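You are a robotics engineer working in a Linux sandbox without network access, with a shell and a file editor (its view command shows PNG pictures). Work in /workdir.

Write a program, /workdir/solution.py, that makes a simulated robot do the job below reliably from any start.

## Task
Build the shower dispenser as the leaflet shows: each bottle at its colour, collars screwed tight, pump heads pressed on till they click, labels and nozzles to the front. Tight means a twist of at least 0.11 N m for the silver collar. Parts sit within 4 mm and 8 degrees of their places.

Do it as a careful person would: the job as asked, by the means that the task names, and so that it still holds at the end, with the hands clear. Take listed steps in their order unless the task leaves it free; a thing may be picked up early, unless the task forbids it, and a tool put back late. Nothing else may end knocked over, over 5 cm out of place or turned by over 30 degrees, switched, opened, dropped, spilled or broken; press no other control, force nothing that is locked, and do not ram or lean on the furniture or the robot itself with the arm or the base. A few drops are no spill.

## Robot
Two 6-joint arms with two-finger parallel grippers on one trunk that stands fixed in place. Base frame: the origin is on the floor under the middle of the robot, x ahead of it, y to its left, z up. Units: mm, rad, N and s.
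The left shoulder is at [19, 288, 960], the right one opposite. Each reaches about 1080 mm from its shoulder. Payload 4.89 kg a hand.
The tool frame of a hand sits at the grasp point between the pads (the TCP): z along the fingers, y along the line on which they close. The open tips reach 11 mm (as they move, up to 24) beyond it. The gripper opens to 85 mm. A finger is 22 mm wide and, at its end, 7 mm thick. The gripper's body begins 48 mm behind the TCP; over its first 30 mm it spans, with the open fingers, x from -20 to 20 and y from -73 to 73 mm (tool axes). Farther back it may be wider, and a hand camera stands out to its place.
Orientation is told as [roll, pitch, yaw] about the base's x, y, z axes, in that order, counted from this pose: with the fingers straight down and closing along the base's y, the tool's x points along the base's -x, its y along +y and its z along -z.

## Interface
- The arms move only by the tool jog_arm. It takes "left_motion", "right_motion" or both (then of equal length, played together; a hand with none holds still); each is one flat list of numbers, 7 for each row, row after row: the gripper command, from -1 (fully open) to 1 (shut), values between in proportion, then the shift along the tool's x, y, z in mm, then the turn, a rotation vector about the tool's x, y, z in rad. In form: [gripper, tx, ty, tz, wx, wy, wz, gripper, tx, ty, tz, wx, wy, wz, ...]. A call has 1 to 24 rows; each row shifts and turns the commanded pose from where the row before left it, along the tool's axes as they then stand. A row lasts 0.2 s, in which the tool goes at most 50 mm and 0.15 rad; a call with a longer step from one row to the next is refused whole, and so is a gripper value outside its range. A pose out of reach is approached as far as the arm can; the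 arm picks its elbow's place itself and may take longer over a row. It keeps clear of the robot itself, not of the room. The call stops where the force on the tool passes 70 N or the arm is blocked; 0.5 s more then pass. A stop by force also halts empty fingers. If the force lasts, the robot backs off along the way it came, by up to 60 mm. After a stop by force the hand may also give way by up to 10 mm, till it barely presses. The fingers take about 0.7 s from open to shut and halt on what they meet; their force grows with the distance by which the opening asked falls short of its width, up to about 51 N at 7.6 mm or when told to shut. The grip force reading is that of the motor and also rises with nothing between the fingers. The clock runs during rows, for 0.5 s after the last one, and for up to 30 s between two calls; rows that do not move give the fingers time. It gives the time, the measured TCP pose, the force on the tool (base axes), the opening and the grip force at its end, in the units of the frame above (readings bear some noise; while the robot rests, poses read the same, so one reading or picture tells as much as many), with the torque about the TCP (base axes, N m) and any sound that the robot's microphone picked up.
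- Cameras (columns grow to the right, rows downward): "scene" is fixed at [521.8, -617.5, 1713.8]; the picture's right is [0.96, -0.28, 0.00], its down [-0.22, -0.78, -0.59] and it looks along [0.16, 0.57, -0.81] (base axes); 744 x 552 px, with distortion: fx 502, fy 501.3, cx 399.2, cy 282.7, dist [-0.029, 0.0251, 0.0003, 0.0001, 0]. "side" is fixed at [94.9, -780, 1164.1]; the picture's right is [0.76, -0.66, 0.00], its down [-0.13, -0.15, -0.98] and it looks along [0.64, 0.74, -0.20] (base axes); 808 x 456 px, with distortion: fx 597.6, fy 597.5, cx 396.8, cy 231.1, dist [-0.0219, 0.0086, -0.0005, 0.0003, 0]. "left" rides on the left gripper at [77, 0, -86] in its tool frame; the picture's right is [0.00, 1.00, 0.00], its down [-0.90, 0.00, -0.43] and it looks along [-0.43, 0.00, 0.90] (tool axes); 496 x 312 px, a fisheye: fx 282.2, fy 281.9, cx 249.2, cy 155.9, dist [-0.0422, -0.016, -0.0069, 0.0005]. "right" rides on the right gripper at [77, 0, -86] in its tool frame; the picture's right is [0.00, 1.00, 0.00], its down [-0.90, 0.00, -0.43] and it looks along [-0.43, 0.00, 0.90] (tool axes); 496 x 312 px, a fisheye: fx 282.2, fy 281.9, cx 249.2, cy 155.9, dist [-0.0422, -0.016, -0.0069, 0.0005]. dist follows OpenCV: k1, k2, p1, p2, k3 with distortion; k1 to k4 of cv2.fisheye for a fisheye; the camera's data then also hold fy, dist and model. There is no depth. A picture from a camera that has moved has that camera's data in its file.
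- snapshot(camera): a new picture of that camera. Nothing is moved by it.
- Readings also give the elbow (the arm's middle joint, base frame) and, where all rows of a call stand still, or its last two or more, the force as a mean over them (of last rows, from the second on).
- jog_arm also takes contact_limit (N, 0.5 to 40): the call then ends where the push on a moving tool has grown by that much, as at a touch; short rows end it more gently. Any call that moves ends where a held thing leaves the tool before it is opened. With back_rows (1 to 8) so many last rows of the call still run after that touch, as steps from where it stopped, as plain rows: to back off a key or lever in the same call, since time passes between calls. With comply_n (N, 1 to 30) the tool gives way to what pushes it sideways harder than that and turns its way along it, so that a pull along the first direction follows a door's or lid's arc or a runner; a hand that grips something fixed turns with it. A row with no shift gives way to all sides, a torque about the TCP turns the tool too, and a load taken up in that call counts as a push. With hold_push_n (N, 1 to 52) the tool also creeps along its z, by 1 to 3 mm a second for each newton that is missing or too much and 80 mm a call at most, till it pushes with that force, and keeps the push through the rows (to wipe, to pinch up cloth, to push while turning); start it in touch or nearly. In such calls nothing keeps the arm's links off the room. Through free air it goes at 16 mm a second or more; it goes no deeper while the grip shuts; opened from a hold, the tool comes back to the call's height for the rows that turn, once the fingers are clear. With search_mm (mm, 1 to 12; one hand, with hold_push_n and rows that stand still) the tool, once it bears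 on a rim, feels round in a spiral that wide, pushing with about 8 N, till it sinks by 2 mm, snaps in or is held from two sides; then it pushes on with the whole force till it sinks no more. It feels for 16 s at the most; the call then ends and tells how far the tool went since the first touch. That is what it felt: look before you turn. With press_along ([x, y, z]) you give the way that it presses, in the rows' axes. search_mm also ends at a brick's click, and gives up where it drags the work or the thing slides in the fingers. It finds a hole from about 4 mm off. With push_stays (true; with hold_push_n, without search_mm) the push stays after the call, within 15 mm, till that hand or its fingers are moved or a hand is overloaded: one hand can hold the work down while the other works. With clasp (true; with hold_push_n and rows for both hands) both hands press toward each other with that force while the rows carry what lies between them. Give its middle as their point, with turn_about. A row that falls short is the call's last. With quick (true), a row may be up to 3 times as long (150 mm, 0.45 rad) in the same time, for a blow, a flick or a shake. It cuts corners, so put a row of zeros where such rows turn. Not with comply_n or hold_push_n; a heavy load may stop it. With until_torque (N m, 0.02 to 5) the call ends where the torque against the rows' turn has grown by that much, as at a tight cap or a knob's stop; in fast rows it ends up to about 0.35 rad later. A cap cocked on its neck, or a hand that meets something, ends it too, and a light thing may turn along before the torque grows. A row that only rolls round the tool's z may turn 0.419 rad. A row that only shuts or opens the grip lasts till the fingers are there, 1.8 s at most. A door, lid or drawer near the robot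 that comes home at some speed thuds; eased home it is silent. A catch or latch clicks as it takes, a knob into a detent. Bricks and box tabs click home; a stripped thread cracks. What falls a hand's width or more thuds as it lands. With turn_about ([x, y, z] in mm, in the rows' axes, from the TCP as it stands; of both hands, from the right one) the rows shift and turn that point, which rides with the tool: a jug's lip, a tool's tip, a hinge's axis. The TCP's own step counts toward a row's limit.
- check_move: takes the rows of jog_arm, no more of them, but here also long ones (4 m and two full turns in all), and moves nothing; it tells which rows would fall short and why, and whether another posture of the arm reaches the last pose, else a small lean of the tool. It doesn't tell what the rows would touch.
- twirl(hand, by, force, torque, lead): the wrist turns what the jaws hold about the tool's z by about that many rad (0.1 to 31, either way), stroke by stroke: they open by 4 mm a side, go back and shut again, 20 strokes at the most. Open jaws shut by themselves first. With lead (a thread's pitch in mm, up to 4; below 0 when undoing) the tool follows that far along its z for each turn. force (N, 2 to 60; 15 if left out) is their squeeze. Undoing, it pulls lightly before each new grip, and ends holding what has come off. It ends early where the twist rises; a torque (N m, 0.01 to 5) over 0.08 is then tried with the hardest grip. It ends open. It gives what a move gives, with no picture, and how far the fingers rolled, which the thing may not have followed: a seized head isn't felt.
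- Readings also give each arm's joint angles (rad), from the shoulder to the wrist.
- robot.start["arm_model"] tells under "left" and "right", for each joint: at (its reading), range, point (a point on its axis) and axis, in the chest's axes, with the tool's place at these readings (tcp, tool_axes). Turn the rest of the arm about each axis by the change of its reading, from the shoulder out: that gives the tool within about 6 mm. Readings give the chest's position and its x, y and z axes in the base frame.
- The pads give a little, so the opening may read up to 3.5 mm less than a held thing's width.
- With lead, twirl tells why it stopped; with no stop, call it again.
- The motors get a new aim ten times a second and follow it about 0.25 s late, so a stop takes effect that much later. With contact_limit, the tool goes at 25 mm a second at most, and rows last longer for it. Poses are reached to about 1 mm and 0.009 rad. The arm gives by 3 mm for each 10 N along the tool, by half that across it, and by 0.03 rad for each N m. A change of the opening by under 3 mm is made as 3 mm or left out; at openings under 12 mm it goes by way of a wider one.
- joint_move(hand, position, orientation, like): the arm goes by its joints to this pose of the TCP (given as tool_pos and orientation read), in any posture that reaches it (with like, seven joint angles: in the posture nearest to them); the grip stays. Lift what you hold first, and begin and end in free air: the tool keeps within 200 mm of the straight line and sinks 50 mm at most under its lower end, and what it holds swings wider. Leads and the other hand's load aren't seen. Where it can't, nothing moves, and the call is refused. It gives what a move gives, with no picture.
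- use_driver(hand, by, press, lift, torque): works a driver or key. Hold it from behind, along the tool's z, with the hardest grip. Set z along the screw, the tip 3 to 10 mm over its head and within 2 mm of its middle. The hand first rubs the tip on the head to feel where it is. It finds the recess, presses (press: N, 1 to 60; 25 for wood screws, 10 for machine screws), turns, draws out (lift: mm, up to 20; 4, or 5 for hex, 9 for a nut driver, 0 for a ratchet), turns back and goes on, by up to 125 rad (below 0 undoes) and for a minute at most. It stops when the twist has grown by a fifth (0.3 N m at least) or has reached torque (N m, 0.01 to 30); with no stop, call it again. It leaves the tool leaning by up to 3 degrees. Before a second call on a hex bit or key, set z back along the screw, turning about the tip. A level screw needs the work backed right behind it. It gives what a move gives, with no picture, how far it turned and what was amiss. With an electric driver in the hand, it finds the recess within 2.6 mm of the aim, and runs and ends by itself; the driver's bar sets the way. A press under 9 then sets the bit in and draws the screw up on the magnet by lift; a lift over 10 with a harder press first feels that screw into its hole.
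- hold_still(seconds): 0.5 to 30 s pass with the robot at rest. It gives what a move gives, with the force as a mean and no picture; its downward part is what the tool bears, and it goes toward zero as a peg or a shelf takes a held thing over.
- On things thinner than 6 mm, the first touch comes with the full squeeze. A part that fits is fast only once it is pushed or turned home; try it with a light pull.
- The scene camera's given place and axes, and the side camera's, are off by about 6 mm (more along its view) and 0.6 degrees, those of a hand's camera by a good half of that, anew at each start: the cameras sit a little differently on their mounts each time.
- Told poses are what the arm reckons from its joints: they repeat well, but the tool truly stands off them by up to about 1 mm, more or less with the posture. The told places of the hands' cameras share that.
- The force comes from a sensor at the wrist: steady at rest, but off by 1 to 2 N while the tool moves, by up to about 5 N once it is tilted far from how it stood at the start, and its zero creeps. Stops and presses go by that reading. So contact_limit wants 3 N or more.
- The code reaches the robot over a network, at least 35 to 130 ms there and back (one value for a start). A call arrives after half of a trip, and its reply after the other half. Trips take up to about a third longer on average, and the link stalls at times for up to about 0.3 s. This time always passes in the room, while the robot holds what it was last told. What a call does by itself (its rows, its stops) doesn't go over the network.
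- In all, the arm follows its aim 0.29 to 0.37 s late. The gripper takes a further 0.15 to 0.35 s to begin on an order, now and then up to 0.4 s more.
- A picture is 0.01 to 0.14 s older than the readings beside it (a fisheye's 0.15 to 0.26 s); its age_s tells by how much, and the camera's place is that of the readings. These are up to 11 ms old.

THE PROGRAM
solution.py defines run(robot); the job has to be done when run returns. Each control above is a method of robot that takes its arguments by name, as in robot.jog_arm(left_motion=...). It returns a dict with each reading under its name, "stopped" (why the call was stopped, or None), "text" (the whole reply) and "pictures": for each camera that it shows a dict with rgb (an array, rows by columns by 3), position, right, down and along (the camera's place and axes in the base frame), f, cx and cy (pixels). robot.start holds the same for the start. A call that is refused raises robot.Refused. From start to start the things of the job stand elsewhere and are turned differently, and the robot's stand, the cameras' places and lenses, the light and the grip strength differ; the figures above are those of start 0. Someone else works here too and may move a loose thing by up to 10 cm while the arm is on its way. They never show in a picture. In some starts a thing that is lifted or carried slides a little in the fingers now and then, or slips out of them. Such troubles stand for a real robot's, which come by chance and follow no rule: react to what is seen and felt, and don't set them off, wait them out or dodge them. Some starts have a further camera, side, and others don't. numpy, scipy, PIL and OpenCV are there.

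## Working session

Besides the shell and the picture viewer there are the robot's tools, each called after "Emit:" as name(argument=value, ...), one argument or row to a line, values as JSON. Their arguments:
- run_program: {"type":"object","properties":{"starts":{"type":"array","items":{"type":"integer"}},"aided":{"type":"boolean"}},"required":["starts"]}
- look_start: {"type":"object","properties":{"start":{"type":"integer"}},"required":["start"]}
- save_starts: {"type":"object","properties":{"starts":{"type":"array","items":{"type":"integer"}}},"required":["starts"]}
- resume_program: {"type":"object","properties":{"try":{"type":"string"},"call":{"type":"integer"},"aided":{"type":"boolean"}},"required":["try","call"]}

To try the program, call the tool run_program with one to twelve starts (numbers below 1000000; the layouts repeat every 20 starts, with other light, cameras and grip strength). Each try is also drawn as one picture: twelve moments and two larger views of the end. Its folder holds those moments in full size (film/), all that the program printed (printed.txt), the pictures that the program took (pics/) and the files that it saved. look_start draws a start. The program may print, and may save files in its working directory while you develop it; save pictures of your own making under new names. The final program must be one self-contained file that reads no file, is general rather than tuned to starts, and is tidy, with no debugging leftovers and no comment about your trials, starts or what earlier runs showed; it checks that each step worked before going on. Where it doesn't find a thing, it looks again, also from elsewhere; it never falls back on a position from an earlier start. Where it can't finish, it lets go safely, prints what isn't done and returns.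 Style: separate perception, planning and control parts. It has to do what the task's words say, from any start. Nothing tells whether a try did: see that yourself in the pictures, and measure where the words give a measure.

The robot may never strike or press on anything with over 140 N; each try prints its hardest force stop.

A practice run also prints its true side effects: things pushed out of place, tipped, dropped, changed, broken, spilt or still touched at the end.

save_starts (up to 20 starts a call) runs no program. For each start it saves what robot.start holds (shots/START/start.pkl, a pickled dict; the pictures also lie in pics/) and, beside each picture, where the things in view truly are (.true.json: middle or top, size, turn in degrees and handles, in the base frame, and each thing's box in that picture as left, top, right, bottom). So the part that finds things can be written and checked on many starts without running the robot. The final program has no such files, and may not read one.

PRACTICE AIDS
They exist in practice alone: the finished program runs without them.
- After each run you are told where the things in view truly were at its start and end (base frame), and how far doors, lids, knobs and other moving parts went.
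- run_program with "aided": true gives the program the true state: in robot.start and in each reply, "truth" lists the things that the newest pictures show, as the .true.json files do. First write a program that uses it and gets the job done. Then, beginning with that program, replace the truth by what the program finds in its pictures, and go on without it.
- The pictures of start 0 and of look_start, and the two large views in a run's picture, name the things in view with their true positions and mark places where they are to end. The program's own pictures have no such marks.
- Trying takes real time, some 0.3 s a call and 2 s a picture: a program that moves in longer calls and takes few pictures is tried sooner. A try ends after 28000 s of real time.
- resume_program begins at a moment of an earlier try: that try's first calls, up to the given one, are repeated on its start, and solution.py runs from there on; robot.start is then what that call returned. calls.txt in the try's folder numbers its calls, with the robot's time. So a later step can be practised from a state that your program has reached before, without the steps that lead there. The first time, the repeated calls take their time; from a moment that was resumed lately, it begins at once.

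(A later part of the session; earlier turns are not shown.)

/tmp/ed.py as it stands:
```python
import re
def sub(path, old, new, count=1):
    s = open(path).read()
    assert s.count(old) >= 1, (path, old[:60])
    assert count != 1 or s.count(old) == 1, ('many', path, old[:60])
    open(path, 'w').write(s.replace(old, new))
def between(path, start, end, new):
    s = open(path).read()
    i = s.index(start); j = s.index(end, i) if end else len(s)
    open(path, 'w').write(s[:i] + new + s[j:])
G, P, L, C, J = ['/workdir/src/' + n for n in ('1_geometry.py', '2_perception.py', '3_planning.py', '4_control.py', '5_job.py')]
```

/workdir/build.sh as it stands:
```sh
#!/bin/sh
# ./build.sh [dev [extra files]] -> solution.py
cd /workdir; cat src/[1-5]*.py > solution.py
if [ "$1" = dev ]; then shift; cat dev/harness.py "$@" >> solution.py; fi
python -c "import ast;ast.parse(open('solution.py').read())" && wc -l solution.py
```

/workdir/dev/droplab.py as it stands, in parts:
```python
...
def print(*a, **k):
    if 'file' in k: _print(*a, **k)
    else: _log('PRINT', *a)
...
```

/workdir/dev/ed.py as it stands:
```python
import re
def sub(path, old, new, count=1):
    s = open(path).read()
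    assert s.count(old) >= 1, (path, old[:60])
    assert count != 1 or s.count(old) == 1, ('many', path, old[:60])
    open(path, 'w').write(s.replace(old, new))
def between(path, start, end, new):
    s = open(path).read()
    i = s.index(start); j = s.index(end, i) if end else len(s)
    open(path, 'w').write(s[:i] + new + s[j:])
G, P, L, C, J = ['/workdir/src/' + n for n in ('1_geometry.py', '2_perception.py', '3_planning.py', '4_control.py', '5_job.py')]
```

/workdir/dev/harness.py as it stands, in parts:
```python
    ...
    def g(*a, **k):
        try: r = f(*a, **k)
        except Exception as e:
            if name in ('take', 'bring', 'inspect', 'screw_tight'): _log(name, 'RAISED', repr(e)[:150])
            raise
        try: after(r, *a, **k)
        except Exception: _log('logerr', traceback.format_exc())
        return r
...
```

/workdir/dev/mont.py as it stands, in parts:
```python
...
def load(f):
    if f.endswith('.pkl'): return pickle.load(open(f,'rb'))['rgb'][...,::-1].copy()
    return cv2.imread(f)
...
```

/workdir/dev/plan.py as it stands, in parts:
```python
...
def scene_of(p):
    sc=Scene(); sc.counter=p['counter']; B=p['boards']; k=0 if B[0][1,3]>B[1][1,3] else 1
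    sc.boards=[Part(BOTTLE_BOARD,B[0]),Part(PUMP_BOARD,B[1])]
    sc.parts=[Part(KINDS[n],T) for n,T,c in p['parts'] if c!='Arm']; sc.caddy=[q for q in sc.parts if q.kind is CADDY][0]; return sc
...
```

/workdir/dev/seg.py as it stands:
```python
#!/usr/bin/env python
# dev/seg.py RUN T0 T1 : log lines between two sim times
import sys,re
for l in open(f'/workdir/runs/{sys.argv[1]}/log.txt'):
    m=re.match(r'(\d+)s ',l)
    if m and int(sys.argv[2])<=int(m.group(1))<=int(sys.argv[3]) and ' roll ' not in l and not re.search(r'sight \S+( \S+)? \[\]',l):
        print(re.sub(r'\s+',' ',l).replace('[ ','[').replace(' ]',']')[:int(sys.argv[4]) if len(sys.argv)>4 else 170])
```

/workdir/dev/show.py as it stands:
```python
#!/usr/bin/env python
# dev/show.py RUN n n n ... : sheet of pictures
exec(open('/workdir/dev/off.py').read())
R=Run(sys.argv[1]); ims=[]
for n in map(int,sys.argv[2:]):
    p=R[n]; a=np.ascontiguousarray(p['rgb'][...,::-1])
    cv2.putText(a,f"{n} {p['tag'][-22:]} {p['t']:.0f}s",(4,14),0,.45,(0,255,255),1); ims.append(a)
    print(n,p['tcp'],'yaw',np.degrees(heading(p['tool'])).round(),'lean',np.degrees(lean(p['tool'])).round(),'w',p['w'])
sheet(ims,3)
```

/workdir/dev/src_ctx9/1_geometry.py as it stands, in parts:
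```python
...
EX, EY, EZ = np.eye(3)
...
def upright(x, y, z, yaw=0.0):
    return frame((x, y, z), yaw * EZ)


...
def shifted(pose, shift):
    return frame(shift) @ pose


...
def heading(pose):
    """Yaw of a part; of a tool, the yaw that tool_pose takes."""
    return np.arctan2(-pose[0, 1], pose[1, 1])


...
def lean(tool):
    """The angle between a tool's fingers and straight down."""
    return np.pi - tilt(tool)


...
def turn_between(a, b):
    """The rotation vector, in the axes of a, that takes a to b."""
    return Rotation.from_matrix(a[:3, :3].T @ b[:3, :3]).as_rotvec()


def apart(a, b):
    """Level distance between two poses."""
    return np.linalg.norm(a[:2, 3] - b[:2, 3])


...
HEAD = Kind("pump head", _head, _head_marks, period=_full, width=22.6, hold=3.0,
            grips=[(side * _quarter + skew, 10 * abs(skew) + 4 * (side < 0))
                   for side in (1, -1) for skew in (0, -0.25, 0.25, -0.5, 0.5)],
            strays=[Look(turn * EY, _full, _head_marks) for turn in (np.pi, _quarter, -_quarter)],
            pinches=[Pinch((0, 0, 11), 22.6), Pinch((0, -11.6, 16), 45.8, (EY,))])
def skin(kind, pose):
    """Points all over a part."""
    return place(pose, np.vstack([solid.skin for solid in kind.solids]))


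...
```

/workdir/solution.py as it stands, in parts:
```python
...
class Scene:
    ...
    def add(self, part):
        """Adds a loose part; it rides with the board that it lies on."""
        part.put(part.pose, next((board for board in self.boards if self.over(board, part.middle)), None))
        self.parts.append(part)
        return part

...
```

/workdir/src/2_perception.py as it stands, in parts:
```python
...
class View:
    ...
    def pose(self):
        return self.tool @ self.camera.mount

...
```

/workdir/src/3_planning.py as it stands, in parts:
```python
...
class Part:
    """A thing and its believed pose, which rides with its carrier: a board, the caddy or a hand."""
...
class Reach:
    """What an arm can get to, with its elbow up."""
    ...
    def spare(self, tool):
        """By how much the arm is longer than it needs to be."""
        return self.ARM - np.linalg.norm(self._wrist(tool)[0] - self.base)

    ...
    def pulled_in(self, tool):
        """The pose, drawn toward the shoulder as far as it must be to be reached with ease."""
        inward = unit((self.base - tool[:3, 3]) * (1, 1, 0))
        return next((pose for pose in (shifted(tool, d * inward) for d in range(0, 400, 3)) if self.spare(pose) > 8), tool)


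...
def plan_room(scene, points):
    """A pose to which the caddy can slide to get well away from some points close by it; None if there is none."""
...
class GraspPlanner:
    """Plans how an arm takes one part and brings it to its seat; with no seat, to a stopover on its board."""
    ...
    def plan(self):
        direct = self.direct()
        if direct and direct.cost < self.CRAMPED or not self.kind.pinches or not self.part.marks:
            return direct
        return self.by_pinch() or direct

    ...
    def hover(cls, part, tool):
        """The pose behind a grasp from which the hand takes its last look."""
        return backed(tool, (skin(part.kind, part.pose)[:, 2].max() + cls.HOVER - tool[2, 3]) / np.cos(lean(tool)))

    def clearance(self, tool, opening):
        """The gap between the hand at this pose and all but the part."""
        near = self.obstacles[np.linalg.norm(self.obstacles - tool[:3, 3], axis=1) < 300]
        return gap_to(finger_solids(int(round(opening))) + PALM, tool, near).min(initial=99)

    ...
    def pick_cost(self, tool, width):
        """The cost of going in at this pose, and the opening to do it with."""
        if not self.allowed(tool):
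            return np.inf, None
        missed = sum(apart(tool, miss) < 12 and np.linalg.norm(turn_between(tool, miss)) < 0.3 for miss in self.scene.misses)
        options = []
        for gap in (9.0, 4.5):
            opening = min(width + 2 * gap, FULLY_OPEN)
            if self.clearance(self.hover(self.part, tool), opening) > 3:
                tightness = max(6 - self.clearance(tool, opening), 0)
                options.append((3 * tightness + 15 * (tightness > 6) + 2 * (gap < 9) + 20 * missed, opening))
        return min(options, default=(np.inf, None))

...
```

Emit:
run_program(
  starts=[83,86,88,98,81,85],
  aided=true,
)

```text
start 83: the program ran to its end; ended at 1611 s after 687 calls; force stops 0; side effects: sd top on the floor; picture: runs/027_start83/film.png
truly, at the start (base frame, mm): dispenser caddy middle [652.0, 107.0, 857.0], turned -114.0 degrees; green shampoo bottle middle [680.0, 323.0, 899.0], turned -91.0 degrees; white pump middle [697.0, -75.0, 906.0], turned -90.0 degrees; purple conditioner bottle middle [682.0, 483.0, 899.0], turned -91.0 degrees; white pump middle [697.0, -155.0, 906.0], turned -90.0 degrees; orange body wash bottle middle [681.0, 403.0, 899.0], turned -91.0 degrees; white pump middle [697.0, -235.0, 906.0], turned -90.0 degrees; black lock plate middle [591.0, 404.0, 857.0], turned -91.0 degrees; silver collar middle [640.0, -75.0, 855.0], turned -90.0 degrees; black pump head middle [580.0, -76.0, 856.0], turned 0.0 degrees; silver collar middle [640.0, -155.0, 855.0], turned -90.0 degrees; black pump head middle [580.0, -156.0, 856.0], turned 0.0 degrees; silver collar middle [640.0, -235.0, 855.0], turned -90.0 degrees; black pump head middle [580.0, -236.0, 856.0], turned 0.0 degrees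; bottle board middle [641.0, 404.0, 846.0], turned -91.0 degrees; UV steriliser start button middle [794.0, 400.0, 868.0], slid to -0.0 (shut 0.0, open 2.0)
truly, at the end (base frame, mm): dispenser caddy middle [682.0, 122.0, 857.0], turned -87.0 degrees; green shampoo bottle middle [679.0, 183.0, 901.0], turned -87.0 degrees; white pump middle [679.0, 183.0, 921.0], turned -85.0 degrees; purple conditioner bottle middle [682.0, 123.0, 901.0], turned -87.0 degrees; white pump middle [682.0, 123.0, 921.0], turned -67.0 degrees; orange body wash bottle middle [685.0, 62.0, 901.0], turned -90.0 degrees; white pump middle [685.0, 62.0, 921.0], turned -71.0 degrees; black lock plate middle [682.0, 122.0, 935.0], turned -87.0 degrees; silver collar middle [679.0, 183.0, 950.0], turned -85.0 degrees; black pump head middle [668.0, 181.0, 978.0], turned -81.0 degrees; silver collar middle [682.0, 123.0, 950.0], turned -84.0 degrees; black pump head middle [281.0, 644.0, 10.0], turned 19.0 degrees; silver collar middle [685.0, 62.0, 950.0], turned -88.0 degrees; black pump head middle [671.0, 123.0, 978.0], turned -88.0 degrees; bottle board middle [641.0, 404.0, 846.0], turned -91.0 degrees
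truly, parts that move: UV steriliser start button slides from 0 (shut) to 2 (open) mm: -0 at the start, -0 to -0 on the way, -0 at the end; wax pot's bail turns from 0 (shut) to 180 (open) degrees: -0 at the start, -0 to -0 on the way, -0 at the end; UV steriliser lid turns from 0 (shut) to 105 (open) degrees: -0 at the start, -0 to -0 on the way, -0 at the end; nail drawer slides from 0 (shut) to 360 (open) mm: 0 at the start, 0 to 0 on the way, 0 at the end; make-up drawer slides from 0 (shut) to 360 (open) mm: 0 at the start, 0 to 0 on the way, 0 at the end; steamer nozzle turns from 0 (shut) to 30 (open) degrees: -0 at the start, -0 to -0 on the way, -0 at the end
t 1611 pics 189 real 2327
plate@222+129 ok; head@732+287 ok; head@1019+249 ok; head@1267+332 FAIL no pump head was found

start 86: the program ran to its end; ended at 1580 s after 726 calls; force stops 0; side effects: none; picture: runs/027_start86/film.png
truly, at the start (base frame, mm): dispenser caddy middle [634.0, 29.0, 857.0], turned 35.0 degrees; green shampoo bottle middle [689.0, 219.0, 899.0], turned -91.0 degrees; white pump middle [695.0, -164.0, 906.0], turned -94.0 degrees; purple conditioner bottle middle [691.0, 379.0, 899.0], turned -91.0 degrees; white pump middle [689.0, -244.0, 906.0], turned -94.0 degrees; orange body wash bottle middle [690.0, 299.0, 899.0], turned -91.0 degrees; white pump middle [683.0, -324.0, 906.0], turned -94.0 degrees; black lock plate middle [600.0, 300.0, 857.0], turned -91.0 degrees; silver collar middle [638.0, -160.0, 855.0], turned -94.0 degrees; black pump head middle [578.0, -157.0, 856.0], turned -4.0 degrees; silver collar middle [632.0, -240.0, 855.0], turned -94.0 degrees; black pump head middle [572.0, -236.0, 856.0], turned -4.0 degrees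; silver collar middle [626.0, -319.0, 855.0], turned -94.0 degrees; black pump head middle [566.0, -316.0, 856.0], turned -4.0 degrees; pump board middle [627.0, -239.0, 878.0], turned -94.0 degrees; wax pot's bail middle [825.0, -430.0, 899.0], turned to -0.0 degrees (shut 0.0, open 180.0)
truly, at the end (base frame, mm): dispenser caddy middle [569.0, 28.0, 857.0], turned -93.0 degrees; green shampoo bottle middle [572.0, 88.0, 901.0], turned -95.0 degrees; white pump middle [573.0, 88.0, 921.0], turned -91.0 degrees; purple conditioner bottle middle [569.0, 29.0, 901.0], turned -91.0 degrees; white pump middle [569.0, 29.0, 921.0], turned -82.0 degrees; orange body wash bottle middle [567.0, -31.0, 901.0], turned -94.0 degrees; white pump middle [568.0, -31.0, 921.0], turned -98.0 degrees; black lock plate middle [569.0, 28.0, 935.0], turned -93.0 degrees; silver collar middle [572.0, 88.0, 950.0], turned -97.0 degrees; black pump head middle [562.0, 88.0, 978.0], turned -90.0 degrees; silver collar middle [569.0, 29.0, 950.0], turned -95.0 degrees; black pump head middle [558.0, 29.0, 978.0], turned -92.0 degrees; silver collar middle [567.0, -31.0, 950.0], turned -95.0 degrees; black pump head middle [556.0, -31.0, 978.0], turned -92.0 degrees; bottle board middle [650.0, 299.0, 846.0], turned -91.0 degrees; pump board middle [627.0, -239.0, 878.0], turned -94.0 degrees
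truly, parts that move: wax pot's bail turns from 0 (shut) to 180 (open) degrees: -0 at the start, -0 to -0 on the way, -0 at the end; make-up drawer slides from 0 (shut) to 360 (open) mm: 0 at the start, 0 to 0 on the way, 0 at the end; UV steriliser start button slides from 0 (shut) to 2 (open) mm: -0 at the start, -0 to -0 on the way, -0 at the end; UV steriliser lid turns from 0 (shut) to 105 (open) degrees: -0 at the start, -0 to -0 on the way, -0 at the end; nail drawer slides from 0 (shut) to 360 (open) mm: 0 at the start, 0 to 0 on the way, 0 at the end
t 1580 pics 172 real 2283
plate@214+75 ok; head@652+340 ok; head@992+428 ok; head@1420+155 ok

start 88: the program ran to its end; ended at 1524 s after 670 calls; force stops 0; side effects: sd top on the floor; sd top on the floor; picture: runs/027_start88/film.png
truly, at the start (base frame, mm): dispenser caddy middle [638.0, -41.0, 857.0], turned -175.0 degrees; green shampoo bottle middle [691.0, 239.0, 899.0], turned -89.0 degrees; white pump middle [705.0, -160.0, 906.0], turned -87.0 degrees; purple conditioner bottle middle [680.0, 417.0, 899.0], turned -136.0 degrees; white pump middle [710.0, -240.0, 906.0], turned -87.0 degrees; orange body wash bottle middle [690.0, 319.0, 899.0], turned -89.0 degrees; white pump middle [715.0, -320.0, 906.0], turned -87.0 degrees; black lock plate middle [600.0, 318.0, 857.0], turned -89.0 degrees; silver collar middle [648.0, -164.0, 855.0], turned -87.0 degrees; black pump head middle [589.0, -168.0, 856.0], turned 3.0 degrees; silver collar middle [653.0, -244.0, 855.0], turned -87.0 degrees; black pump head middle [593.0, -248.0, 856.0], turned 3.0 degrees; silver collar middle [658.0, -323.0, 855.0], turned -87.0 degrees; black pump head middle [598.0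, -328.0, 856.0], turned 3.0 degrees; bottle board middle [650.0, 318.0, 846.0], turned -89.0 degrees; pump board middle [648.0, -244.0, 878.0], turned -87.0 degrees
truly, at the end (base frame, mm): dispenser caddy middle [697.0, 38.0, 857.0], turned -95.0 degrees; green shampoo bottle middle [701.0, 98.0, 901.0], turned -95.0 degrees; white pump middle [700.0, 98.0, 921.0], turned -98.0 degrees; purple conditioner bottle middle [697.0, 38.0, 901.0], turned -92.0 degrees; white pump middle [696.0, 38.0, 921.0], turned -88.0 degrees; orange body wash bottle middle [692.0, -22.0, 901.0], turned -97.0 degrees; white pump middle [691.0, -21.0, 921.0], turned -101.0 degrees; black lock plate middle [696.0, 39.0, 935.0], turned -94.0 degrees; silver collar middle [701.0, 98.0, 950.0], turned -90.0 degrees; black pump head middle [366.0, 64.0, 10.0], turned -171.0 degrees; silver collar middle [697.0, 38.0, 950.0], turned -87.0 degrees; black pump head middle [689.0, 98.0, 978.0], turned -91.0 degrees; silver collar middle [692.0, -22.0, 950.0], turned -94.0 degrees; black pump head middle [565.0, 385.0, 10.0], turned 79.0 degrees; bottle board middle [650.0, 318.0, 846.0], turned -89.0 degrees
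truly, parts that move: wax pot's bail turns from 0 (shut) to 180 (open) degrees: -0 at the start, -0 to -0 on the way, -0 at the end; make-up drawer slides from 0 (shut) to 360 (open) mm: 0 at the start, 0 to 0 on the way, 0 at the end; UV steriliser start button slides from 0 (shut) to 2 (open) mm: -0 at the start, -0 to -0 on the way, -0 at the end; UV steriliser lid turns from 0 (shut) to 105 (open) degrees: -0 at the start, -0 to -0 on the way, -0 at the end; steamer nozzle turns from 0 (shut) to 30 (open) degrees: -0 at the start, -0 to -0 on the way, -0 at the end; nail drawer slides from 0 (shut) to 360 (open) mm: 0 at the start, 0 to 0 on the way, 0 at the end
t 1524 pics 214 real 2195
plate@224+73 ok; head@651+237 ok; head@888+493 FAIL no pump head was found; head@1380+132 FAIL no pump head was found

start 98: the program ran to its end; ended at 1482 s after 697 calls; force stops 0; side effects: none; picture: runs/027_start98/film.png
truly, at the start (base frame, mm): dispenser caddy middle [755.0, 138.0, 857.0], turned -81.0 degrees; green shampoo bottle middle [773.0, 315.0, 899.0], turned -92.0 degrees; white pump middle [790.0, -61.0, 906.0], turned -85.0 degrees; purple conditioner bottle middle [796.0, 473.0, 899.0], turned 150.0 degrees; white pump middle [797.0, -141.0, 906.0], turned -85.0 degrees; orange body wash bottle middle [776.0, 394.0, 899.0], turned -92.0 degrees; white pump middle [804.0, -220.0, 906.0], turned -85.0 degrees; black lock plate middle [686.0, 398.0, 857.0], turned -92.0 degrees; silver collar middle [733.0, -66.0, 855.0], turned -85.0 degrees; black pump head middle [678.0, -65.0, 856.0], turned -60.0 degrees; silver collar middle [740.0, -146.0, 855.0], turned -85.0 degrees; black pump head middle [681.0, -152.0, 856.0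], turned 5.0 degrees; silver collar middle [748.0, -225.0, 855.0], turned -85.0 degrees; black pump head middle [693.0, -241.0, 856.0], turned -105.0 degrees; pump board middle [735.0, -146.0, 878.0], turned -85.0 degrees; bottle board middle [736.0, 396.0, 846.0], turned -92.0 degrees
truly, at the end (base frame, mm): dispenser caddy middle [665.0, 103.0, 857.0], turned -90.0 degrees; green shampoo bottle middle [665.0, 162.0, 901.0], turned -93.0 degrees; white pump middle [665.0, 162.0, 921.0], turned -100.0 degrees; purple conditioner bottle middle [665.0, 103.0, 901.0], turned -92.0 degrees; white pump middle [665.0, 103.0, 921.0], turned -93.0 degrees; orange body wash bottle middle [666.0, 43.0, 901.0], turned -90.0 degrees; white pump middle [665.0, 43.0, 921.0], turned -87.0 degrees; black lock plate middle [666.0, 102.0, 935.0], turned -91.0 degrees; silver collar middle [665.0, 162.0, 950.0], turned -84.0 degrees; black pump head middle [653.0, 162.0, 978.0], turned -90.0 degrees; silver collar middle [665.0, 103.0, 950.0], turned -83.0 degrees; black pump head middle [654.0, 103.0, 978.0], turned -89.0 degrees; silver collar middle [666.0, 43.0, 950.0], turned -70.0 degrees; black pump head middle [654.0, 43.0, 978.0], turned -90.0 degrees; bottle board middle [736.0, 396.0, 846.0], turned -92.0 degrees
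truly, parts that move: wax pot's bail turns from 0 (shut) to 180 (open) degrees: -0 at the start, -0 to -0 on the way, -0 at the end; make-up drawer slides from 0 (shut) to 360 (open) mm: 0 at the start, 0 to 0 on the way, 0 at the end; UV steriliser start button slides from 0 (shut) to 2 (open) mm: -0 at the start, -0 to -0 on the way, -0 at the end; UV steriliser lid turns from 0 (shut) to 105 (open) degrees: -0 at the start, -0 to -0 on the way, -0 at the end; steamer nozzle turns from 0 (shut) to 30 (open) degrees: -0 at the start, -0 to -0 on the way, -0 at the end; nail drawer slides from 0 (shut) to 360 (open) mm: 0 at the start, 0 to 0 on the way, 0 at the end
t 1482 pics 172 real 2197
plate@215+80 ok; head@654+239 ok; head@893+311 ok; head@1204+273 ok

start 81: the program ran to its end; ended at 1544 s after 719 calls; force stops 1, the hardest at 81 N; side effects: none; picture: runs/027_start81/film.png
truly, at the start (base frame, mm): dispenser caddy middle [723.0, 110.0, 857.0], turned -96.0 degrees; green shampoo bottle middle [793.0, 347.0, 899.0], turned -89.0 degrees; white pump middle [807.0, -79.0, 906.0], turned -96.0 degrees; purple conditioner bottle middle [789.0, 507.0, 899.0], turned -89.0 degrees; white pump middle [798.0, -158.0, 906.0], turned -96.0 degrees; orange body wash bottle middle [791.0, 427.0, 899.0], turned -89.0 degrees; white pump middle [790.0, -238.0, 906.0], turned -96.0 degrees; black lock plate middle [701.0, 425.0, 857.0], turned -89.0 degrees; silver collar middle [751.0, -73.0, 855.0], turned -96.0 degrees; black pump head middle [691.0, -67.0, 856.0], turned -6.0 degrees; silver collar middle [742.0, -152.0, 855.0], turned -96.0 degrees; black pump head middle [682.0, -147.0, 856.0], turned -6.0 degrees; silver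 collar middle [733.0, -232.0, 855.0], turned -96.0 degrees; black pump head middle [673.0, -226.0, 856.0], turned -6.0 degrees; bottle board middle [751.0, 426.0, 846.0], turned -89.0 degrees; pump board middle [737.0, -151.0, 878.0], turned -96.0 degrees
truly, at the end (base frame, mm): dispenser caddy middle [674.0, 97.0, 857.0], turned -90.0 degrees; green shampoo bottle middle [673.0, 157.0, 901.0], turned -90.0 degrees; white pump middle [673.0, 157.0, 921.0], turned -96.0 degrees; purple conditioner bottle middle [674.0, 98.0, 901.0], turned -90.0 degrees; white pump middle [673.0, 98.0, 921.0], turned -102.0 degrees; orange body wash bottle middle [674.0, 37.0, 901.0], turned -90.0 degrees; white pump middle [673.0, 37.0, 921.0], turned -86.0 degrees; black lock plate middle [673.0, 97.0, 935.0], turned -89.0 degrees; silver collar middle [673.0, 157.0, 950.0], turned -98.0 degrees; black pump head middle [721.0, 141.0, 848.0], turned -166.0 degrees; silver collar middle [674.0, 98.0, 950.0], turned -91.0 degrees; black pump head middle [662.0, 37.0, 978.0], turned -89.0 degrees; silver collar middle [674.0, 37.0, 950.0], turned -92.0 degrees; black pump head middle [780.0, -221.0, 856.0], turned 160.0 degrees; bottle board middle [751.0, 426.0, 846.0], turned -89.0 degrees
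truly, parts that move: wax pot's bail turns from 0 (shut) to 180 (open) degrees: -0 at the start, -0 to -0 on the way, -0 at the end; UV steriliser start button slides from 0 (shut) to 2 (open) mm: -0 at the start, -0 to -0 on the way, -0 at the end; UV steriliser lid turns from 0 (shut) to 105 (open) degrees: -0 at the start, -0 to -0 on the way, -0 at the end; steamer nozzle turns from 0 (shut) to 30 (open) degrees: -0 at the start, -0 to -0 on the way, -0 at the end; nail drawer slides from 0 (shut) to 360 (open) mm: 0 at the start, 0 to 0 on the way, 0 at the end
t 1544 pics 206 real 2097
plate@261+75 ok; head@709+263 FAIL the right arm was stopped on its way: st; head@973+464 FAIL a pump head could not be built in

start 85: the program ran to its end; ended at 1719 s after 805 calls; force stops 0; side effects: none; picture: runs/027_start85/film.png
truly, at the start (base frame, mm): dispenser caddy middle [578.0, 23.0, 857.0], turned -76.0 degrees; green shampoo bottle middle [628.0, 208.0, 899.0], turned -85.0 degrees; white pump middle [643.0, -182.0, 906.0], turned -87.0 degrees; purple conditioner bottle middle [614.0, 367.0, 899.0], turned -85.0 degrees; white pump middle [646.0, -262.0, 906.0], turned -87.0 degrees; orange body wash bottle middle [621.0, 287.0, 899.0], turned -85.0 degrees; white pump middle [650.0, -342.0, 906.0], turned -87.0 degrees; black lock plate middle [531.0, 280.0, 857.0], turned -85.0 degrees; silver collar middle [586.0, -185.0, 855.0], turned -87.0 degrees; black pump head middle [526.0, -189.0, 856.0], turned 3.0 degrees; silver collar middle [590.0, -265.0, 855.0], turned -87.0 degrees; black pump head middle [510.0, -264.0, 856.0], turned -31.0 degrees; silver collar middle [593.0, -345.0, 855.0], turned -87.0 degrees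; black pump head middle [533.0, -348.0, 856.0], turned 3.0 degrees; wax pot's bail middle [775.0, -430.0, 899.0], turned to -0.0 degrees (shut 0.0, open 180.0); pump board middle [585.0, -265.0, 878.0], turned -87.0 degrees
truly, at the end (base frame, mm): dispenser caddy middle [563.0, 31.0, 857.0], turned -90.0 degrees; green shampoo bottle middle [564.0, 91.0, 901.0], turned -93.0 degrees; white pump middle [563.0, 90.0, 921.0], turned -88.0 degrees; purple conditioner bottle middle [563.0, 31.0, 901.0], turned -89.0 degrees; white pump middle [563.0, 31.0, 921.0], turned -87.0 degrees; orange body wash bottle middle [563.0, -29.0, 901.0], turned -93.0 degrees; white pump middle [563.0, -30.0, 921.0], turned -96.0 degrees; black lock plate middle [563.0, 32.0, 935.0], turned -90.0 degrees; silver collar middle [564.0, 91.0, 950.0], turned -100.0 degrees; black pump head middle [552.0, 90.0, 978.0], turned -90.0 degrees; silver collar middle [563.0, 31.0, 950.0], turned -81.0 degrees; black pump head middle [552.0, -30.0, 978.0], turned -89.0 degrees; silver collar middle [563.0, -29.0, 950.0], turned -88.0 degrees; black pump head middle [552.0, 31.0, 978.0], turned -89.0 degrees; bottle board middle [581.0, 284.0, 846.0], turned -85.0 degrees; pump board middle [598.0, -270.0, 878.0], turned -86.0 degrees
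truly, parts that move: wax pot's bail turns from 0 (shut) to 180 (open) degrees: -0 at the start, -0 to -0 on the way, -0 at the end; UV steriliser start button slides from 0 (shut) to 2 (open) mm: -0 at the start, -0 to -0 on the way, -0 at the end; nail drawer slides from 0 (shut) to 360 (open) mm: 0 at the start, 0 to 0 on the way, 0 at the end
t 1719 pics 194 real 2463
plate@248+74 ok; head@690+226 ok; head@916+531 ok; head@1447+268 ok
```

```bash
cd /workdir && python dev/seg.py 027_start81 700 975 170 | grep -v "refit\|roll" | head -70
```

```text
722s took pump head w 22.9 yaw 84 lean 0 cost 1 at [691.8 -56.3 872.6] 
727s heard thud 
727s DROP pump head [690. 156.3 1003.8] rows 17 
728s SLIP pump head at [690.1 156.3 1003.8] from [692.4 -55.6 845.8] caddy [674.7 96.3 837.8] 
728s PRINT Starting anew: the pump head slipped out of the fingers. 
732s #77 seated pump head NOT 
735s #78 seated pump head NOT 
753s #82 seated pump head NOT 
753s SWITCH to left for [678.5 156.2 1013.3] 
793s SWITCH to left for [758.5 156.2 1013.3] 
815s #91 sight pump head ['[723.2 131.2 837.8] -167 t0 err [-0.6 1.4 -0.2 -1.1 0.]'] 
835s #94 sight pump head ['[723.1 131. 837.8] -167 t0 err [-0.7 1.2 -0.2 -0.8 0.]'] 
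855s FEEL caught at [7.5 -3.9 23.5] [0.6 -1.2 0.1] 
856s take RAISED Lost('the pump head could not be taken') 
856s PRINT Starting anew: the pump head could not be taken. 
875s #101 sight pump head ['[723.1 130.9 837.8] -167 t0 err [-0.7 1. -0.2 -0.8 0.]'] 
891s #104 sight pump head ['[723.2 130.7 837.8] -167 t0 err [-0.6 0.9 -0.2 -1.5 0.]'] 
905s FEEL caught at [5.8 -2.7 15.1] [1.1 -2. 0.] 
906s take RAISED Lost('the pump head could not be taken') 
906s PRINT Starting anew: the pump head could not be taken. 
911s #108 sight pump head ['[723.8 130.3 837.8] -166 t0 err [0. 0.4 -0.2 -0. 0.]'] 
920s #111 sight pump head ['[723.6 130.1 837.8] -166 t0 err [-0.2 0.2 -0.2 -0. 0.]'] 
930s FEEL caught at [14.2 -23.5 26.2] [0.3 -0.6 2.1] 
931s take RAISED Lost('the pump head could not be taken') 
931s PRINT Starting anew: the pump head could not be taken. 
939s #115 sight pump head ['[723.2 130.9 837.8] -153 t0 err [-0.6 1.1 -0.2 13.3 0.]'] 
958s #118 sight pump head ['[723.6 130.3 837.8] -167 t0 err [-0.2 0.5 -0.2 -0.6 0.]'] 
973s stopped stopped in row 15 (right hand): the force on the tool passed its limit at 81 N (the readings are from after the stop); the commanded pose is 
973s take RAISED Trouble('the right arm was stopped on its way: stopped in row 15 (right hand): the force on the tool passed its limit at 81 N (the readings are from a 
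973s RESULT head@709+263 FAIL the right arm was stopped on its way: st 
975s take RAISED Lost('the pump head is not where it was') 
975s PRINT Starting anew: the pump head is not where it was. 
```

```bash
cd /workdir && grep -n "" runs/027_start81/calls.txt | awk -F'[ ,]+' '{print}' | grep -E " (95[89]|96[0-9]|97[0-6])\.?[0-9]* ?s" | cut -c1-220 | head; ls runs/027_start81 | grep -E "^(10[5-9]|11[0-9]|12[0-2])_" ; python - <<'E'
exec(open('/workdir/dev/off.py').read())
import glob
for n in (105,112,118,119):
    p=pickle.load(open(glob.glob(f'/workdir/runs/027_start81/{n:03d}_*.pkl')[0],'rb'))
    T=p['tool']; print(n,p['side'],T[:3,3].round(),'yaw',np.degrees(heading(T)).round(),'lean',np.degrees(lean(T)).round(),'z axis',T[:3,2].round(2),p['w'])
E
tail -n +1 runs/027_start81/calls.txt | sed -n '1,3p'
```

```text
442:442 958.2 s jog_arm
443:443 958.3 s snapshot
444:444 963.4 s jog_arm
445:445 968.9 s jog_arm
446:446 972.6 s jog_arm
447:447 973.9 s jog_arm
448:448 974.8 s jog_arm
449:449 974.9 s snapshot
450:450 976.5 s jog_arm
105_fit_heads-take.pkl
106_fit_heads-find.pkl
107_fit_heads-find.pkl
108_fit_heads-find.pkl
109_fit_heads-find-examine.pkl
110_fit_heads-find-examine.pkl
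111_fit_heads-find-examine.pkl
112_fit_heads-take.pkl
113_fit_heads-find.pkl
114_fit_heads-find.pkl
115_fit_heads-find.pkl
116_fit_heads-find-examine.pkl
117_fit_heads-find-examine.pkl
118_fit_heads-find-examine.pkl
119_fit_heads-take.pkl
120_fit_heads-find_again.pkl
121_fit_heads-find_again.pkl
122_fit_heads-find_again.pkl
105 right [735. 108. 912.] yaw -30.0 lean 20.0 z axis [-0.29  0.17 -0.94] 40.7
112 right [732. 115. 962.] yaw -29.0 lean 19.0 z axis [-0.27  0.18 -0.95] 40.3
118 right [ 695.  158. 1023.] yaw -69.0 lean 0.0 z axis [ 0.  0. -1.] 85.1
119 right [725. 100. 980.] yaw 150.0 lean 20.0 z axis [-0.3   0.17 -0.94] 40.7
1 1.8 s jog_arm
2 1.8 s snapshot
3 4.2 s jog_arm
```

```bash
cd /workdir && python dev/show.py 027_start81 112 118 119 120; ls runs/027_start81/film; grep -n "stopped in row 15" runs/027_start81/log.txt | cut -c1-400
```

```text
112 [732.2 114.9 961.6] yaw -29.0 lean 19.0 w 40.3
118 [ 695.2  157.6 1022.7] yaw -69.0 lean 0.0 w 85.1
119 [724.8 100.2 980.2] yaw 150.0 lean 20.0 w 40.7
120 [723.1  98.9 991.3] yaw 150.0 lean 20.0 w 85.1
00_0s.png
01_46s.png
02_106s.png
03_163s.png
04_244s.png
05_381s.png
06_527s.png
07_808s.png
08_949s.png
09_1112s.png
10_1376s.png
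11_1544s.png
219:973s stopped stopped in row 15 (right hand): the force on the tool passed its limit at 81 N (the readings are from after the stop); the commanded pose is
220:973s take RAISED Trouble('the right arm was stopped on its way: stopped in row 15 (right hand): the force on the tool passed its limit at 81 N (the readings are from a
```

View /workdir/v/m.png

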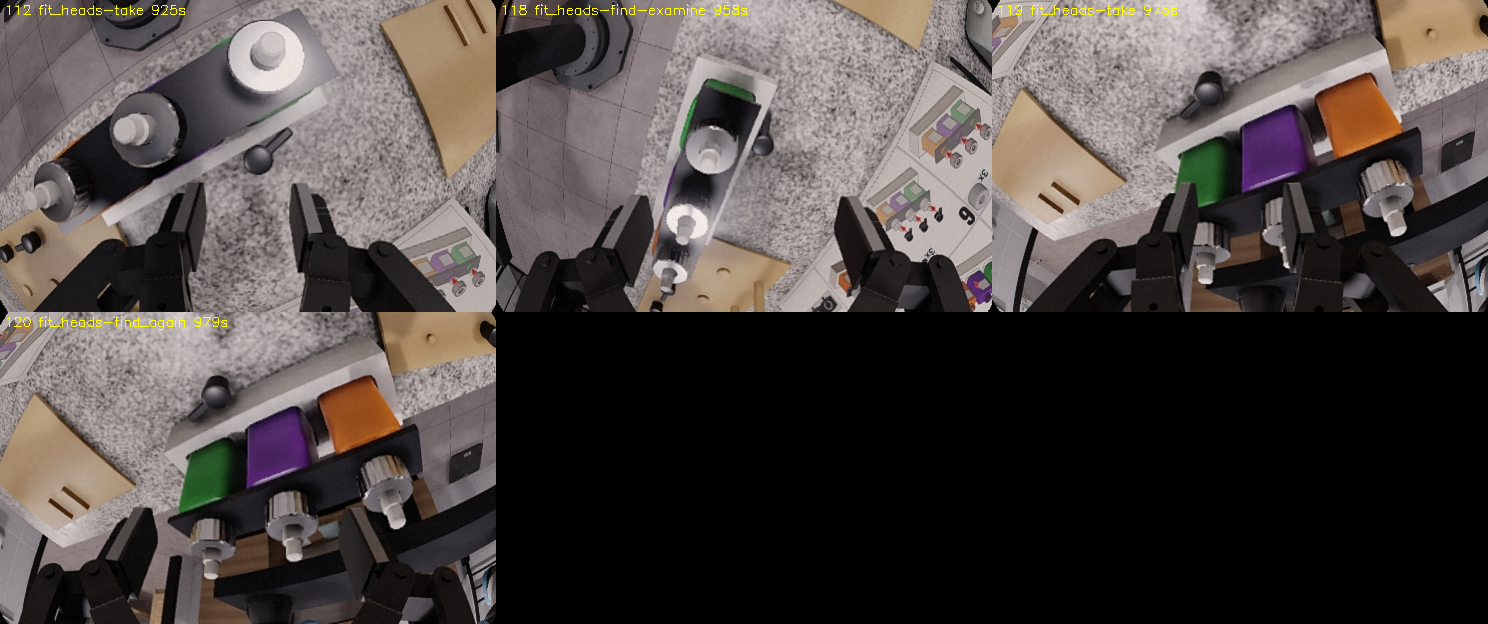

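View /workdir/runs/027_start81/film/08_949s.png

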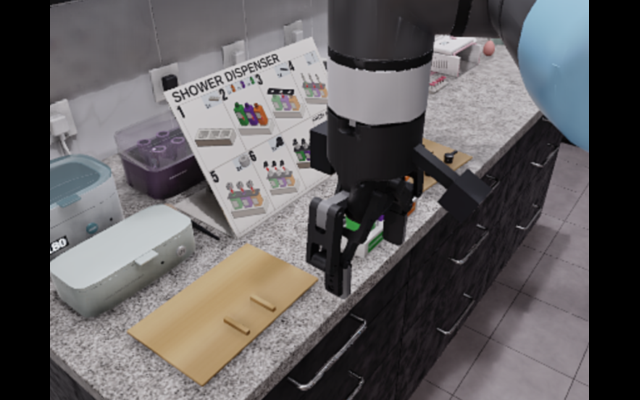

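```bash
cd /workdir && cat > /tmp/c.py <<'E'
exec(open('/workdir/dev/plan.py').read().split("if __name__")[0])
import glob
for n in (94,104,111,118):
    p=pickle.load(open(glob.glob(f'/workdir/runs/027_start81/{n:03d}_*.pkl')[0],'rb'))
    sc=scene_of(p); reach=Reach(start,'right')
    part=Part(HEAD,upright(723.5,130.5,837.8,np.radians(-167))); sc.parts.append(part)
    pl=GraspPlanner(sc,reach,part,sc.caddy.pose@upright(-60,0,138)); g=pl.plan()
    T=g.pose@g.grip; H=pl.hover(part,T)
    print(n,T[:3,3].round(),np.degrees(heading(T)).round(),np.degrees(lean(T)).round(),'cost',round(g.cost),'clr',pl.clearance(T,g.opening).round(1),'spare',reach.spare(T).round(),reach.spare(H).round(),'hover',H[:3,3].round(),'room',plan_room(sc,skin(HEAD,part.pose)))
    break
E
python /tmp/c.py
```

```text
94 [729. 127. 866.] 150.0 20.0 cost 91 clr -7.5 spare 13.0 -4.0 hover [743. 119. 912.] room None
```

```bash
cd /workdir && cat > /tmp/e3.py <<'E'
exec(open('/workdir/dev/ed.py').read())
sub(L, '''        missed = sum(apart(tool, miss) < 12 and np.linalg.norm(turn_between(tool, miss)) < 0.3 for miss in self.scene.misses)
        options = []
''', '''        missed = sum(apart(tool, miss) < 12 and np.linalg.norm(turn_between(tool, miss)) < 0.3 for miss in self.scene.misses)
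        way_in = [self.reach.pulled_in(shifted(self.hover(self.part, tool), rise * EZ)) for rise in (0, 50)]
        options = []
''')
sub(L, '''            if self.clearance(self.hover(self.part, tool), opening) > 3:
''', '''            if all(self.clearance(pose, opening) > 3 for pose in way_in):
''')
E
python /tmp/e3.py && ./build.sh && time python /tmp/c.py; python dev/seg.py 027_start81 975 1440 150 | grep -E "PRINT|took|FEEL|SWITCH|DROP|RESULT|sight" | cut -c1-130 | head -50
```

```text
2099 solution.py
94 [729. 122. 864.] -60.0 46.0 cost 112 clr -13.7 spare 69.0 56.0 hover [753.  79. 912.] room None
975s PRINT Starting anew: the pump head is not where it was. 
985s PRINT Starting anew: the pump head is not where it was. 
1005s PRINT Starting anew: the pump head is not where it was. 
1028s #133 sight pump head ['[683.4 -135.8 845.8] -6 t0 err [0.2 -0.2 -0.2 -0. 0.]', '[674.6 -215.6 845.8] -6 t0 err [0.4 -1. -0.2
1050s #136 sight pump head ['[683.9 -135.6 845.8] -7 t0 err [0.7 -0. -0.2 -0.6 0.]'] 
1068s took pump head w 22.9 yaw 60 lean 20 cost 35 at [686.5 -130.7 873.1] 
1068s PRINT Setting the pump head down to take it anew. 
1107s #141 sight pump head ['[749.9 -206.3 845.8] 158 t0 err [0.2 -0.7 -0.2 0.4 0.]'] 
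1116s PRINT Starting anew: the pump head is not where it was. 
1140s #148 sight pump head ['[677.4 -219. 845.8] -6 t0 err [0.2 -0.4 -0.2 -0.4 0.]', '[701.3 -180.4 845.8] 162 t0 err [-0.1 0.5 -0
1161s #151 sight pump head ['[677.8 -218.8 845.8] -6 t0 err [0.6 -0.3 -0.2 -0.3 0.]'] 
1179s took pump head w 22.9 yaw 60 lean 20 cost 34 at [681.3 -214.1 873.8] 
1179s PRINT Setting the pump head down to take it anew. 
1218s #156 sight pump head ['[752.3 -210.3 845.8] 158 t0 err [0.6 -0.6 -0.2 -0.2 0.]'] 
1230s FEEL caught at [-0.5 -0.2 22.7] [-0.2 -1.5 1.1] 
1231s PRINT Starting anew: the pump head could not be taken. 
1257s FEEL caught at [0.4 -0.1 23.2] [0.6 -1.6 1.1] 
1258s PRINT Starting anew: the pump head could not be taken. 
1281s #167 sight pump head ['[760.2 -216.3 845.8] 159 t0 err [0.3 -0.6 -0.2 -0.1 0.]', '[708.8 -188. 845.8] 162 t0 err [0.4 -0.1 -
1301s #170 sight pump head ['[760.4 -216.1 845.8] 159 t0 err [0.5 -0.4 -0.2 -0.2 0.]'] 
1313s FEEL caught at [0.8 0.7 22.8] [0.3 -0.3 4.] 
1315s PRINT Starting anew: the pump head could not be taken. 
1339s FEEL caught at [-0.1 -0.3 23.6] [-0.7 -1.3 0.6] 
1340s PRINT Starting anew: the pump head could not be taken. 
1366s FEEL caught at [-0.1 0.3 23.4] [0.1 -2.1 0.2] 
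1368s PRINT Starting anew: the pump head could not be taken. 
1390s #185 sight pump head ['[772. -227.2 845.8] 160 t0 err [-0.1 -0.4 -0.2 0.1 0.]', '[720.5 -200.1 845.8] 163 t0 err [0.9 -0.1 -
1410s #188 sight pump head ['[772.1 -227.1 845.8] 160 t0 err [0. -0.3 -0.2 -0.3 0.]'] 
1421s FEEL caught at [0.6 0.4 23.] [-0.6 -1.2 2.3] 
1423s PRINT Starting anew: the pump head could not be taken. 
1437s RESULT head@973+464 FAIL a pump head could not be built in 
real	0m1.661s
user	0m2.964s
sys	0m0.135s
```

```bash
cd /workdir && cat > /tmp/c2.py <<'E'
exec(open('/workdir/dev/off.py').read())
import glob
for n in (118,119,120,121,122,123,124,127,130,136,156,167):
    f=glob.glob(f'/workdir/runs/027_start81/{n:03d}_*.pkl')[0]; p=pickle.load(open(f,'rb'))
    T=p['tool']; cad=[x[1] for x in p['parts'] if x[0]=='caddy'][0]; B=p['boards'][1]
    tb=[x for x in p['truth'] if x['name']=='pump board']
    print(f.split('/')[-1][:-4],round(p['t']),p['side'],T[:3,3].round(),np.degrees(heading(T)).round(),np.degrees(lean(T)).round(),'caddy',cad[:2,3].round(),np.degrees(heading(cad)).round(),'board',B[:2,3].round(),np.degrees(heading(B)).round(),[(np.round(x['centre'][:2]),x['yaw']) for x in tb])
E
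python /tmp/c2.py
```

```text
118_fit_heads-find-examine 958 right [ 695.  158. 1023.] -69.0 0.0 caddy [674.  96.] -90.0 board [ 737. -152.] -96.0 []
119_fit_heads-take 975 right [725. 100. 980.] 150.0 20.0 caddy [674.  96.] -90.0 board [ 737. -152.] -96.0 [(array([ 737., -152.]), -96.0)]
120_fit_heads-find_again 979 right [723.  99. 991.] 150.0 20.0 caddy [674.  96.] -90.0 board [ 737. -152.] -96.0 [(array([ 737., -152.]), -96.0)]
121_fit_heads-find_again 980 right [ 721.   98. 1002.] 150.0 20.0 caddy [674.  96.] -90.0 board [ 737. -152.] -96.0 [(array([ 737., -152.]), -96.0)]
122_fit_heads-find_again 982 right [ 720.  104. 1012.] 142.0 19.0 caddy [674.  96.] -90.0 board [ 737. -152.] -96.0 [(array([ 737., -152.]), -96.0)]
123_fit_heads-take 985 right [ 720.  103. 1019.] 142.0 19.0 caddy [674.  96.] -90.0 board [ 793. -109.] -6.0 [(array([ 737., -152.]), -96.0)]
124_fit_heads-find_again 992 right [ 754. -110. 1068.] 0.0 0.0 caddy [674.  96.] -90.0 board [ 793. -109.] -6.0 [(array([ 737., -152.]), -96.0)]
127_fit_heads-take 1005 right [ 790. -167.  919.] -96.0 0.0 caddy [674.  96.] -90.0 board [ 737. -151.] 84.0 [(array([ 737., -152.]), -96.0)]
130_fit_heads-find_again 1018 right [ 712. -121. 1068.] -51.0 0.0 caddy [674.  96.] -90.0 board [ 737. -151.] 84.0 [(array([ 737., -152.]), -96.0)]
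136_fit_heads-find-examine 1050 right [ 676. -129.  963.] -69.0 0.0 caddy [674.  96.] -90.0 board [ 737. -152.] 84.0 [(array([ 737., -152.]), -96.0)]
156_fit_heads-examine 1218 right [ 748. -179.  963.] -69.0 0.0 caddy [674.  96.] -90.0 board [ 740. -156.] 84.0 [(array([ 740., -155.]), -96.0)]
167_fit_heads-find 1281 right [ 737. -175. 1068.] -51.0 0.0 caddy [674.  96.] -90.0 board [ 746. -162.] 85.0 [(array([ 746., -161.]), -95.0)]
```

```bash
cd /workdir && ./build.sh && cat > /tmp/unused.py <<'E'
import ast,re,collections
s=open('/workdir/solution.py').read(); t=ast.parse(s)
words=collections.Counter(re.findall(r'[A-Za-z_]\w*',re.sub(r'""".*?"""|#.*','',s)))
names=set()
for n in ast.walk(t):
    if isinstance(n,(ast.FunctionDef,ast.ClassDef)): names.add(n.name)
    if isinstance(n,ast.Name) and isinstance(n.ctx,ast.Store): names.add(n.id)
    if isinstance(n,ast.Attribute) and isinstance(n.ctx,ast.Store): names.add(n.attr)
    if isinstance(n,ast.alias): names.add((n.asname or n.name).split('.')[-1])
print('once:',[n for n in names if words[n]<2])
for f in ast.walk(t):
    if isinstance(f,ast.FunctionDef):
        loads={n.id for n in ast.walk(f) if isinstance(n,ast.Name) and isinstance(n.ctx,ast.Load)}
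        st={n.id for n in ast.walk(f) if isinstance(n,ast.Name) and isinstance(n.ctx,ast.Store)}|{a.arg for a in f.args.args}
        u=[x for x in st-loads if x not in('_','self','cls')]
        if u: print(f.name,u)
L=s.split('\n'); print([(i+1,len(l)) for i,l in enumerate(L) if len(l)>120])
print('nodoc',[f.name for f in ast.walk(t) if isinstance(f,(ast.FunctionDef,ast.ClassDef)) and not ast.get_docstring(f) and f.end_lineno-f.lineno>8])
E
python /tmp/unused.py; awk 'length>120{print FILENAME":"FNR": "$0}' src/*.py
```

```text
2099 solution.py
once: []
[(318, 122), (407, 123), (711, 125), (861, 123), (945, 125), (1048, 123), (1145, 121), (1153, 125), (1168, 124), (1177, 123), (1195, 129), (1202, 137), (1206, 125), (1396, 121), (1490, 121), (1639, 122), (1661, 125), (1674, 121), (1732, 124), (1857, 123), (1943, 121), (1971, 129), (2024, 124), (2072, 124)]
nodoc ['run', '_rough_strays', 'survey_side', 'fit_bottles']
src/1_geometry.py:318:               strays=[Look(0 * EX, 0, _marks(_collar_top, ANY_EDGE)), Look(np.pi * EX, 0, _marks(_collar_foot, ANY_EDGE)),
src/2_perception.py:50:     fine, coarse = (cv2.dilate(np.hypot(*np.gradient(blur(rgb.mean(-1), sigma))), np.ones((3, 3))) for sigma in (0.8, 2.0))
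src/2_perception.py:354:             np.add.at(stencil, (cells.real.astype(int), cells.imag.astype(int)), (inward * turn) ** (1 if cue.signed else 2))
src/3_planning.py:45:         return [part for part in self.parts if part.kind is kind and (part.carrier is None or part.carrier in self.boards)]
src/3_planning.py:129:         return fit.pose if near and fit.support > needed and not (kind is PUMP and neck_shows(views[-1], expected)) else None
src/3_planning.py:232:         return next((pose for pose in (shifted(tool, d * inward) for d in range(0, 400, 3)) if self.spare(pose) > 8), tool)
src/3_planning.py:329:         near, far = np.minimum(boards.min(0) - (0, 150), tool[:2, 3]), np.maximum(boards.max(0) + (40, 150), tool[:2, 3])
src/3_planning.py:337:         missed = sum(apart(tool, miss) < 12 and np.linalg.norm(turn_between(tool, miss)) < 0.3 for miss in self.scene.misses)
src/3_planning.py:352:         spins = np.arange(12) * np.pi / 6 - heading(part.pose) if kind.period == 0 else [0, np.pi] if kind is PLATE else [0]
src/3_planning.py:361:                 grasps.append(Grasp(pose, grip, inverse(grip), kind.width, opening, cost + pick_cost + backward + turning))
src/3_planning.py:379:         return [np.arctan2(line[1], line[0]) + turn for line in lines if abs(line[2]) < 0.72 for turn in (-np.pi / 2, np.pi / 2)]
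src/3_planning.py:386:             if self.floor_gap(tool, pinch.width) > 0.8 and gap_to(finger_solids(int(pinch.width + 14)) + PALM, tool, points).min() > 0.5:
src/3_planning.py:390:         """Ways to take the part with a leaning tool and tip it: the grasp, the tool's pitch after, the part's tilt after."""
src/4_control.py:132:     PROBES = ((0, 0), (1.6, 0), (-1.6, 0), (0, 1.6), (0, -1.6), (3.2, 0), (-3.2, 0))  # across and along the closing line
src/4_control.py:226:             for pose in rough_places(views, part.marks, upright(0, 0, self.scene.counter), np.pi, centre, (130, 130), 3):
src/5_job.py:53:         (self.bottle_arm, self.pump_arm), (self.bottle_board, self.pump_board) = self.arms[::order], scene.boards[::order]
src/5_job.py:75:             views += self.look_from(arm, [viewpoint(spot, between[2] + height, yaw, back, pitch) for height, yaw, back, pitch
src/5_job.py:88:         guesses = rough_places(views, CADDY.marks, upright(0, 0, scene.counter), np.pi, caddy.pose[:3, 3], (160, 200), 3)
src/5_job.py:146:         arm, grip = max(product(self.arms, [tool_pose((along, 0, height + tip_reach(width)), turn) for turn in (0, np.pi)]),
src/5_job.py:271:         fits = [self.scene.refit([view], part, part.kind.top, freedoms([1.5 * EX, 1.5 * EY]), reach=2.5) for part in parts]
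src/5_job.py:357:                 [self.effort(arm, part, self.seat(pocket, 0)) for part in scene.loose(waiting[pocket].kind)], default=0))
src/5_job.py:385:             stack.append(self.build_in(self.pump_arm, Fitting(kind, self.seat(pocket, height), stack[-1:], peek, slack, finish)))
src/5_job.py:438:         """Opens the fingers a little, winds the wrist back over the axis and takes hold again; gives the unloaded twist."""
src/5_job.py:486:             grips = [head.pose @ tool_pose((0, 0, HEAD.hold + tip_reach(HEAD.width)), side * np.pi / 2) for side in (1, -1)]
```

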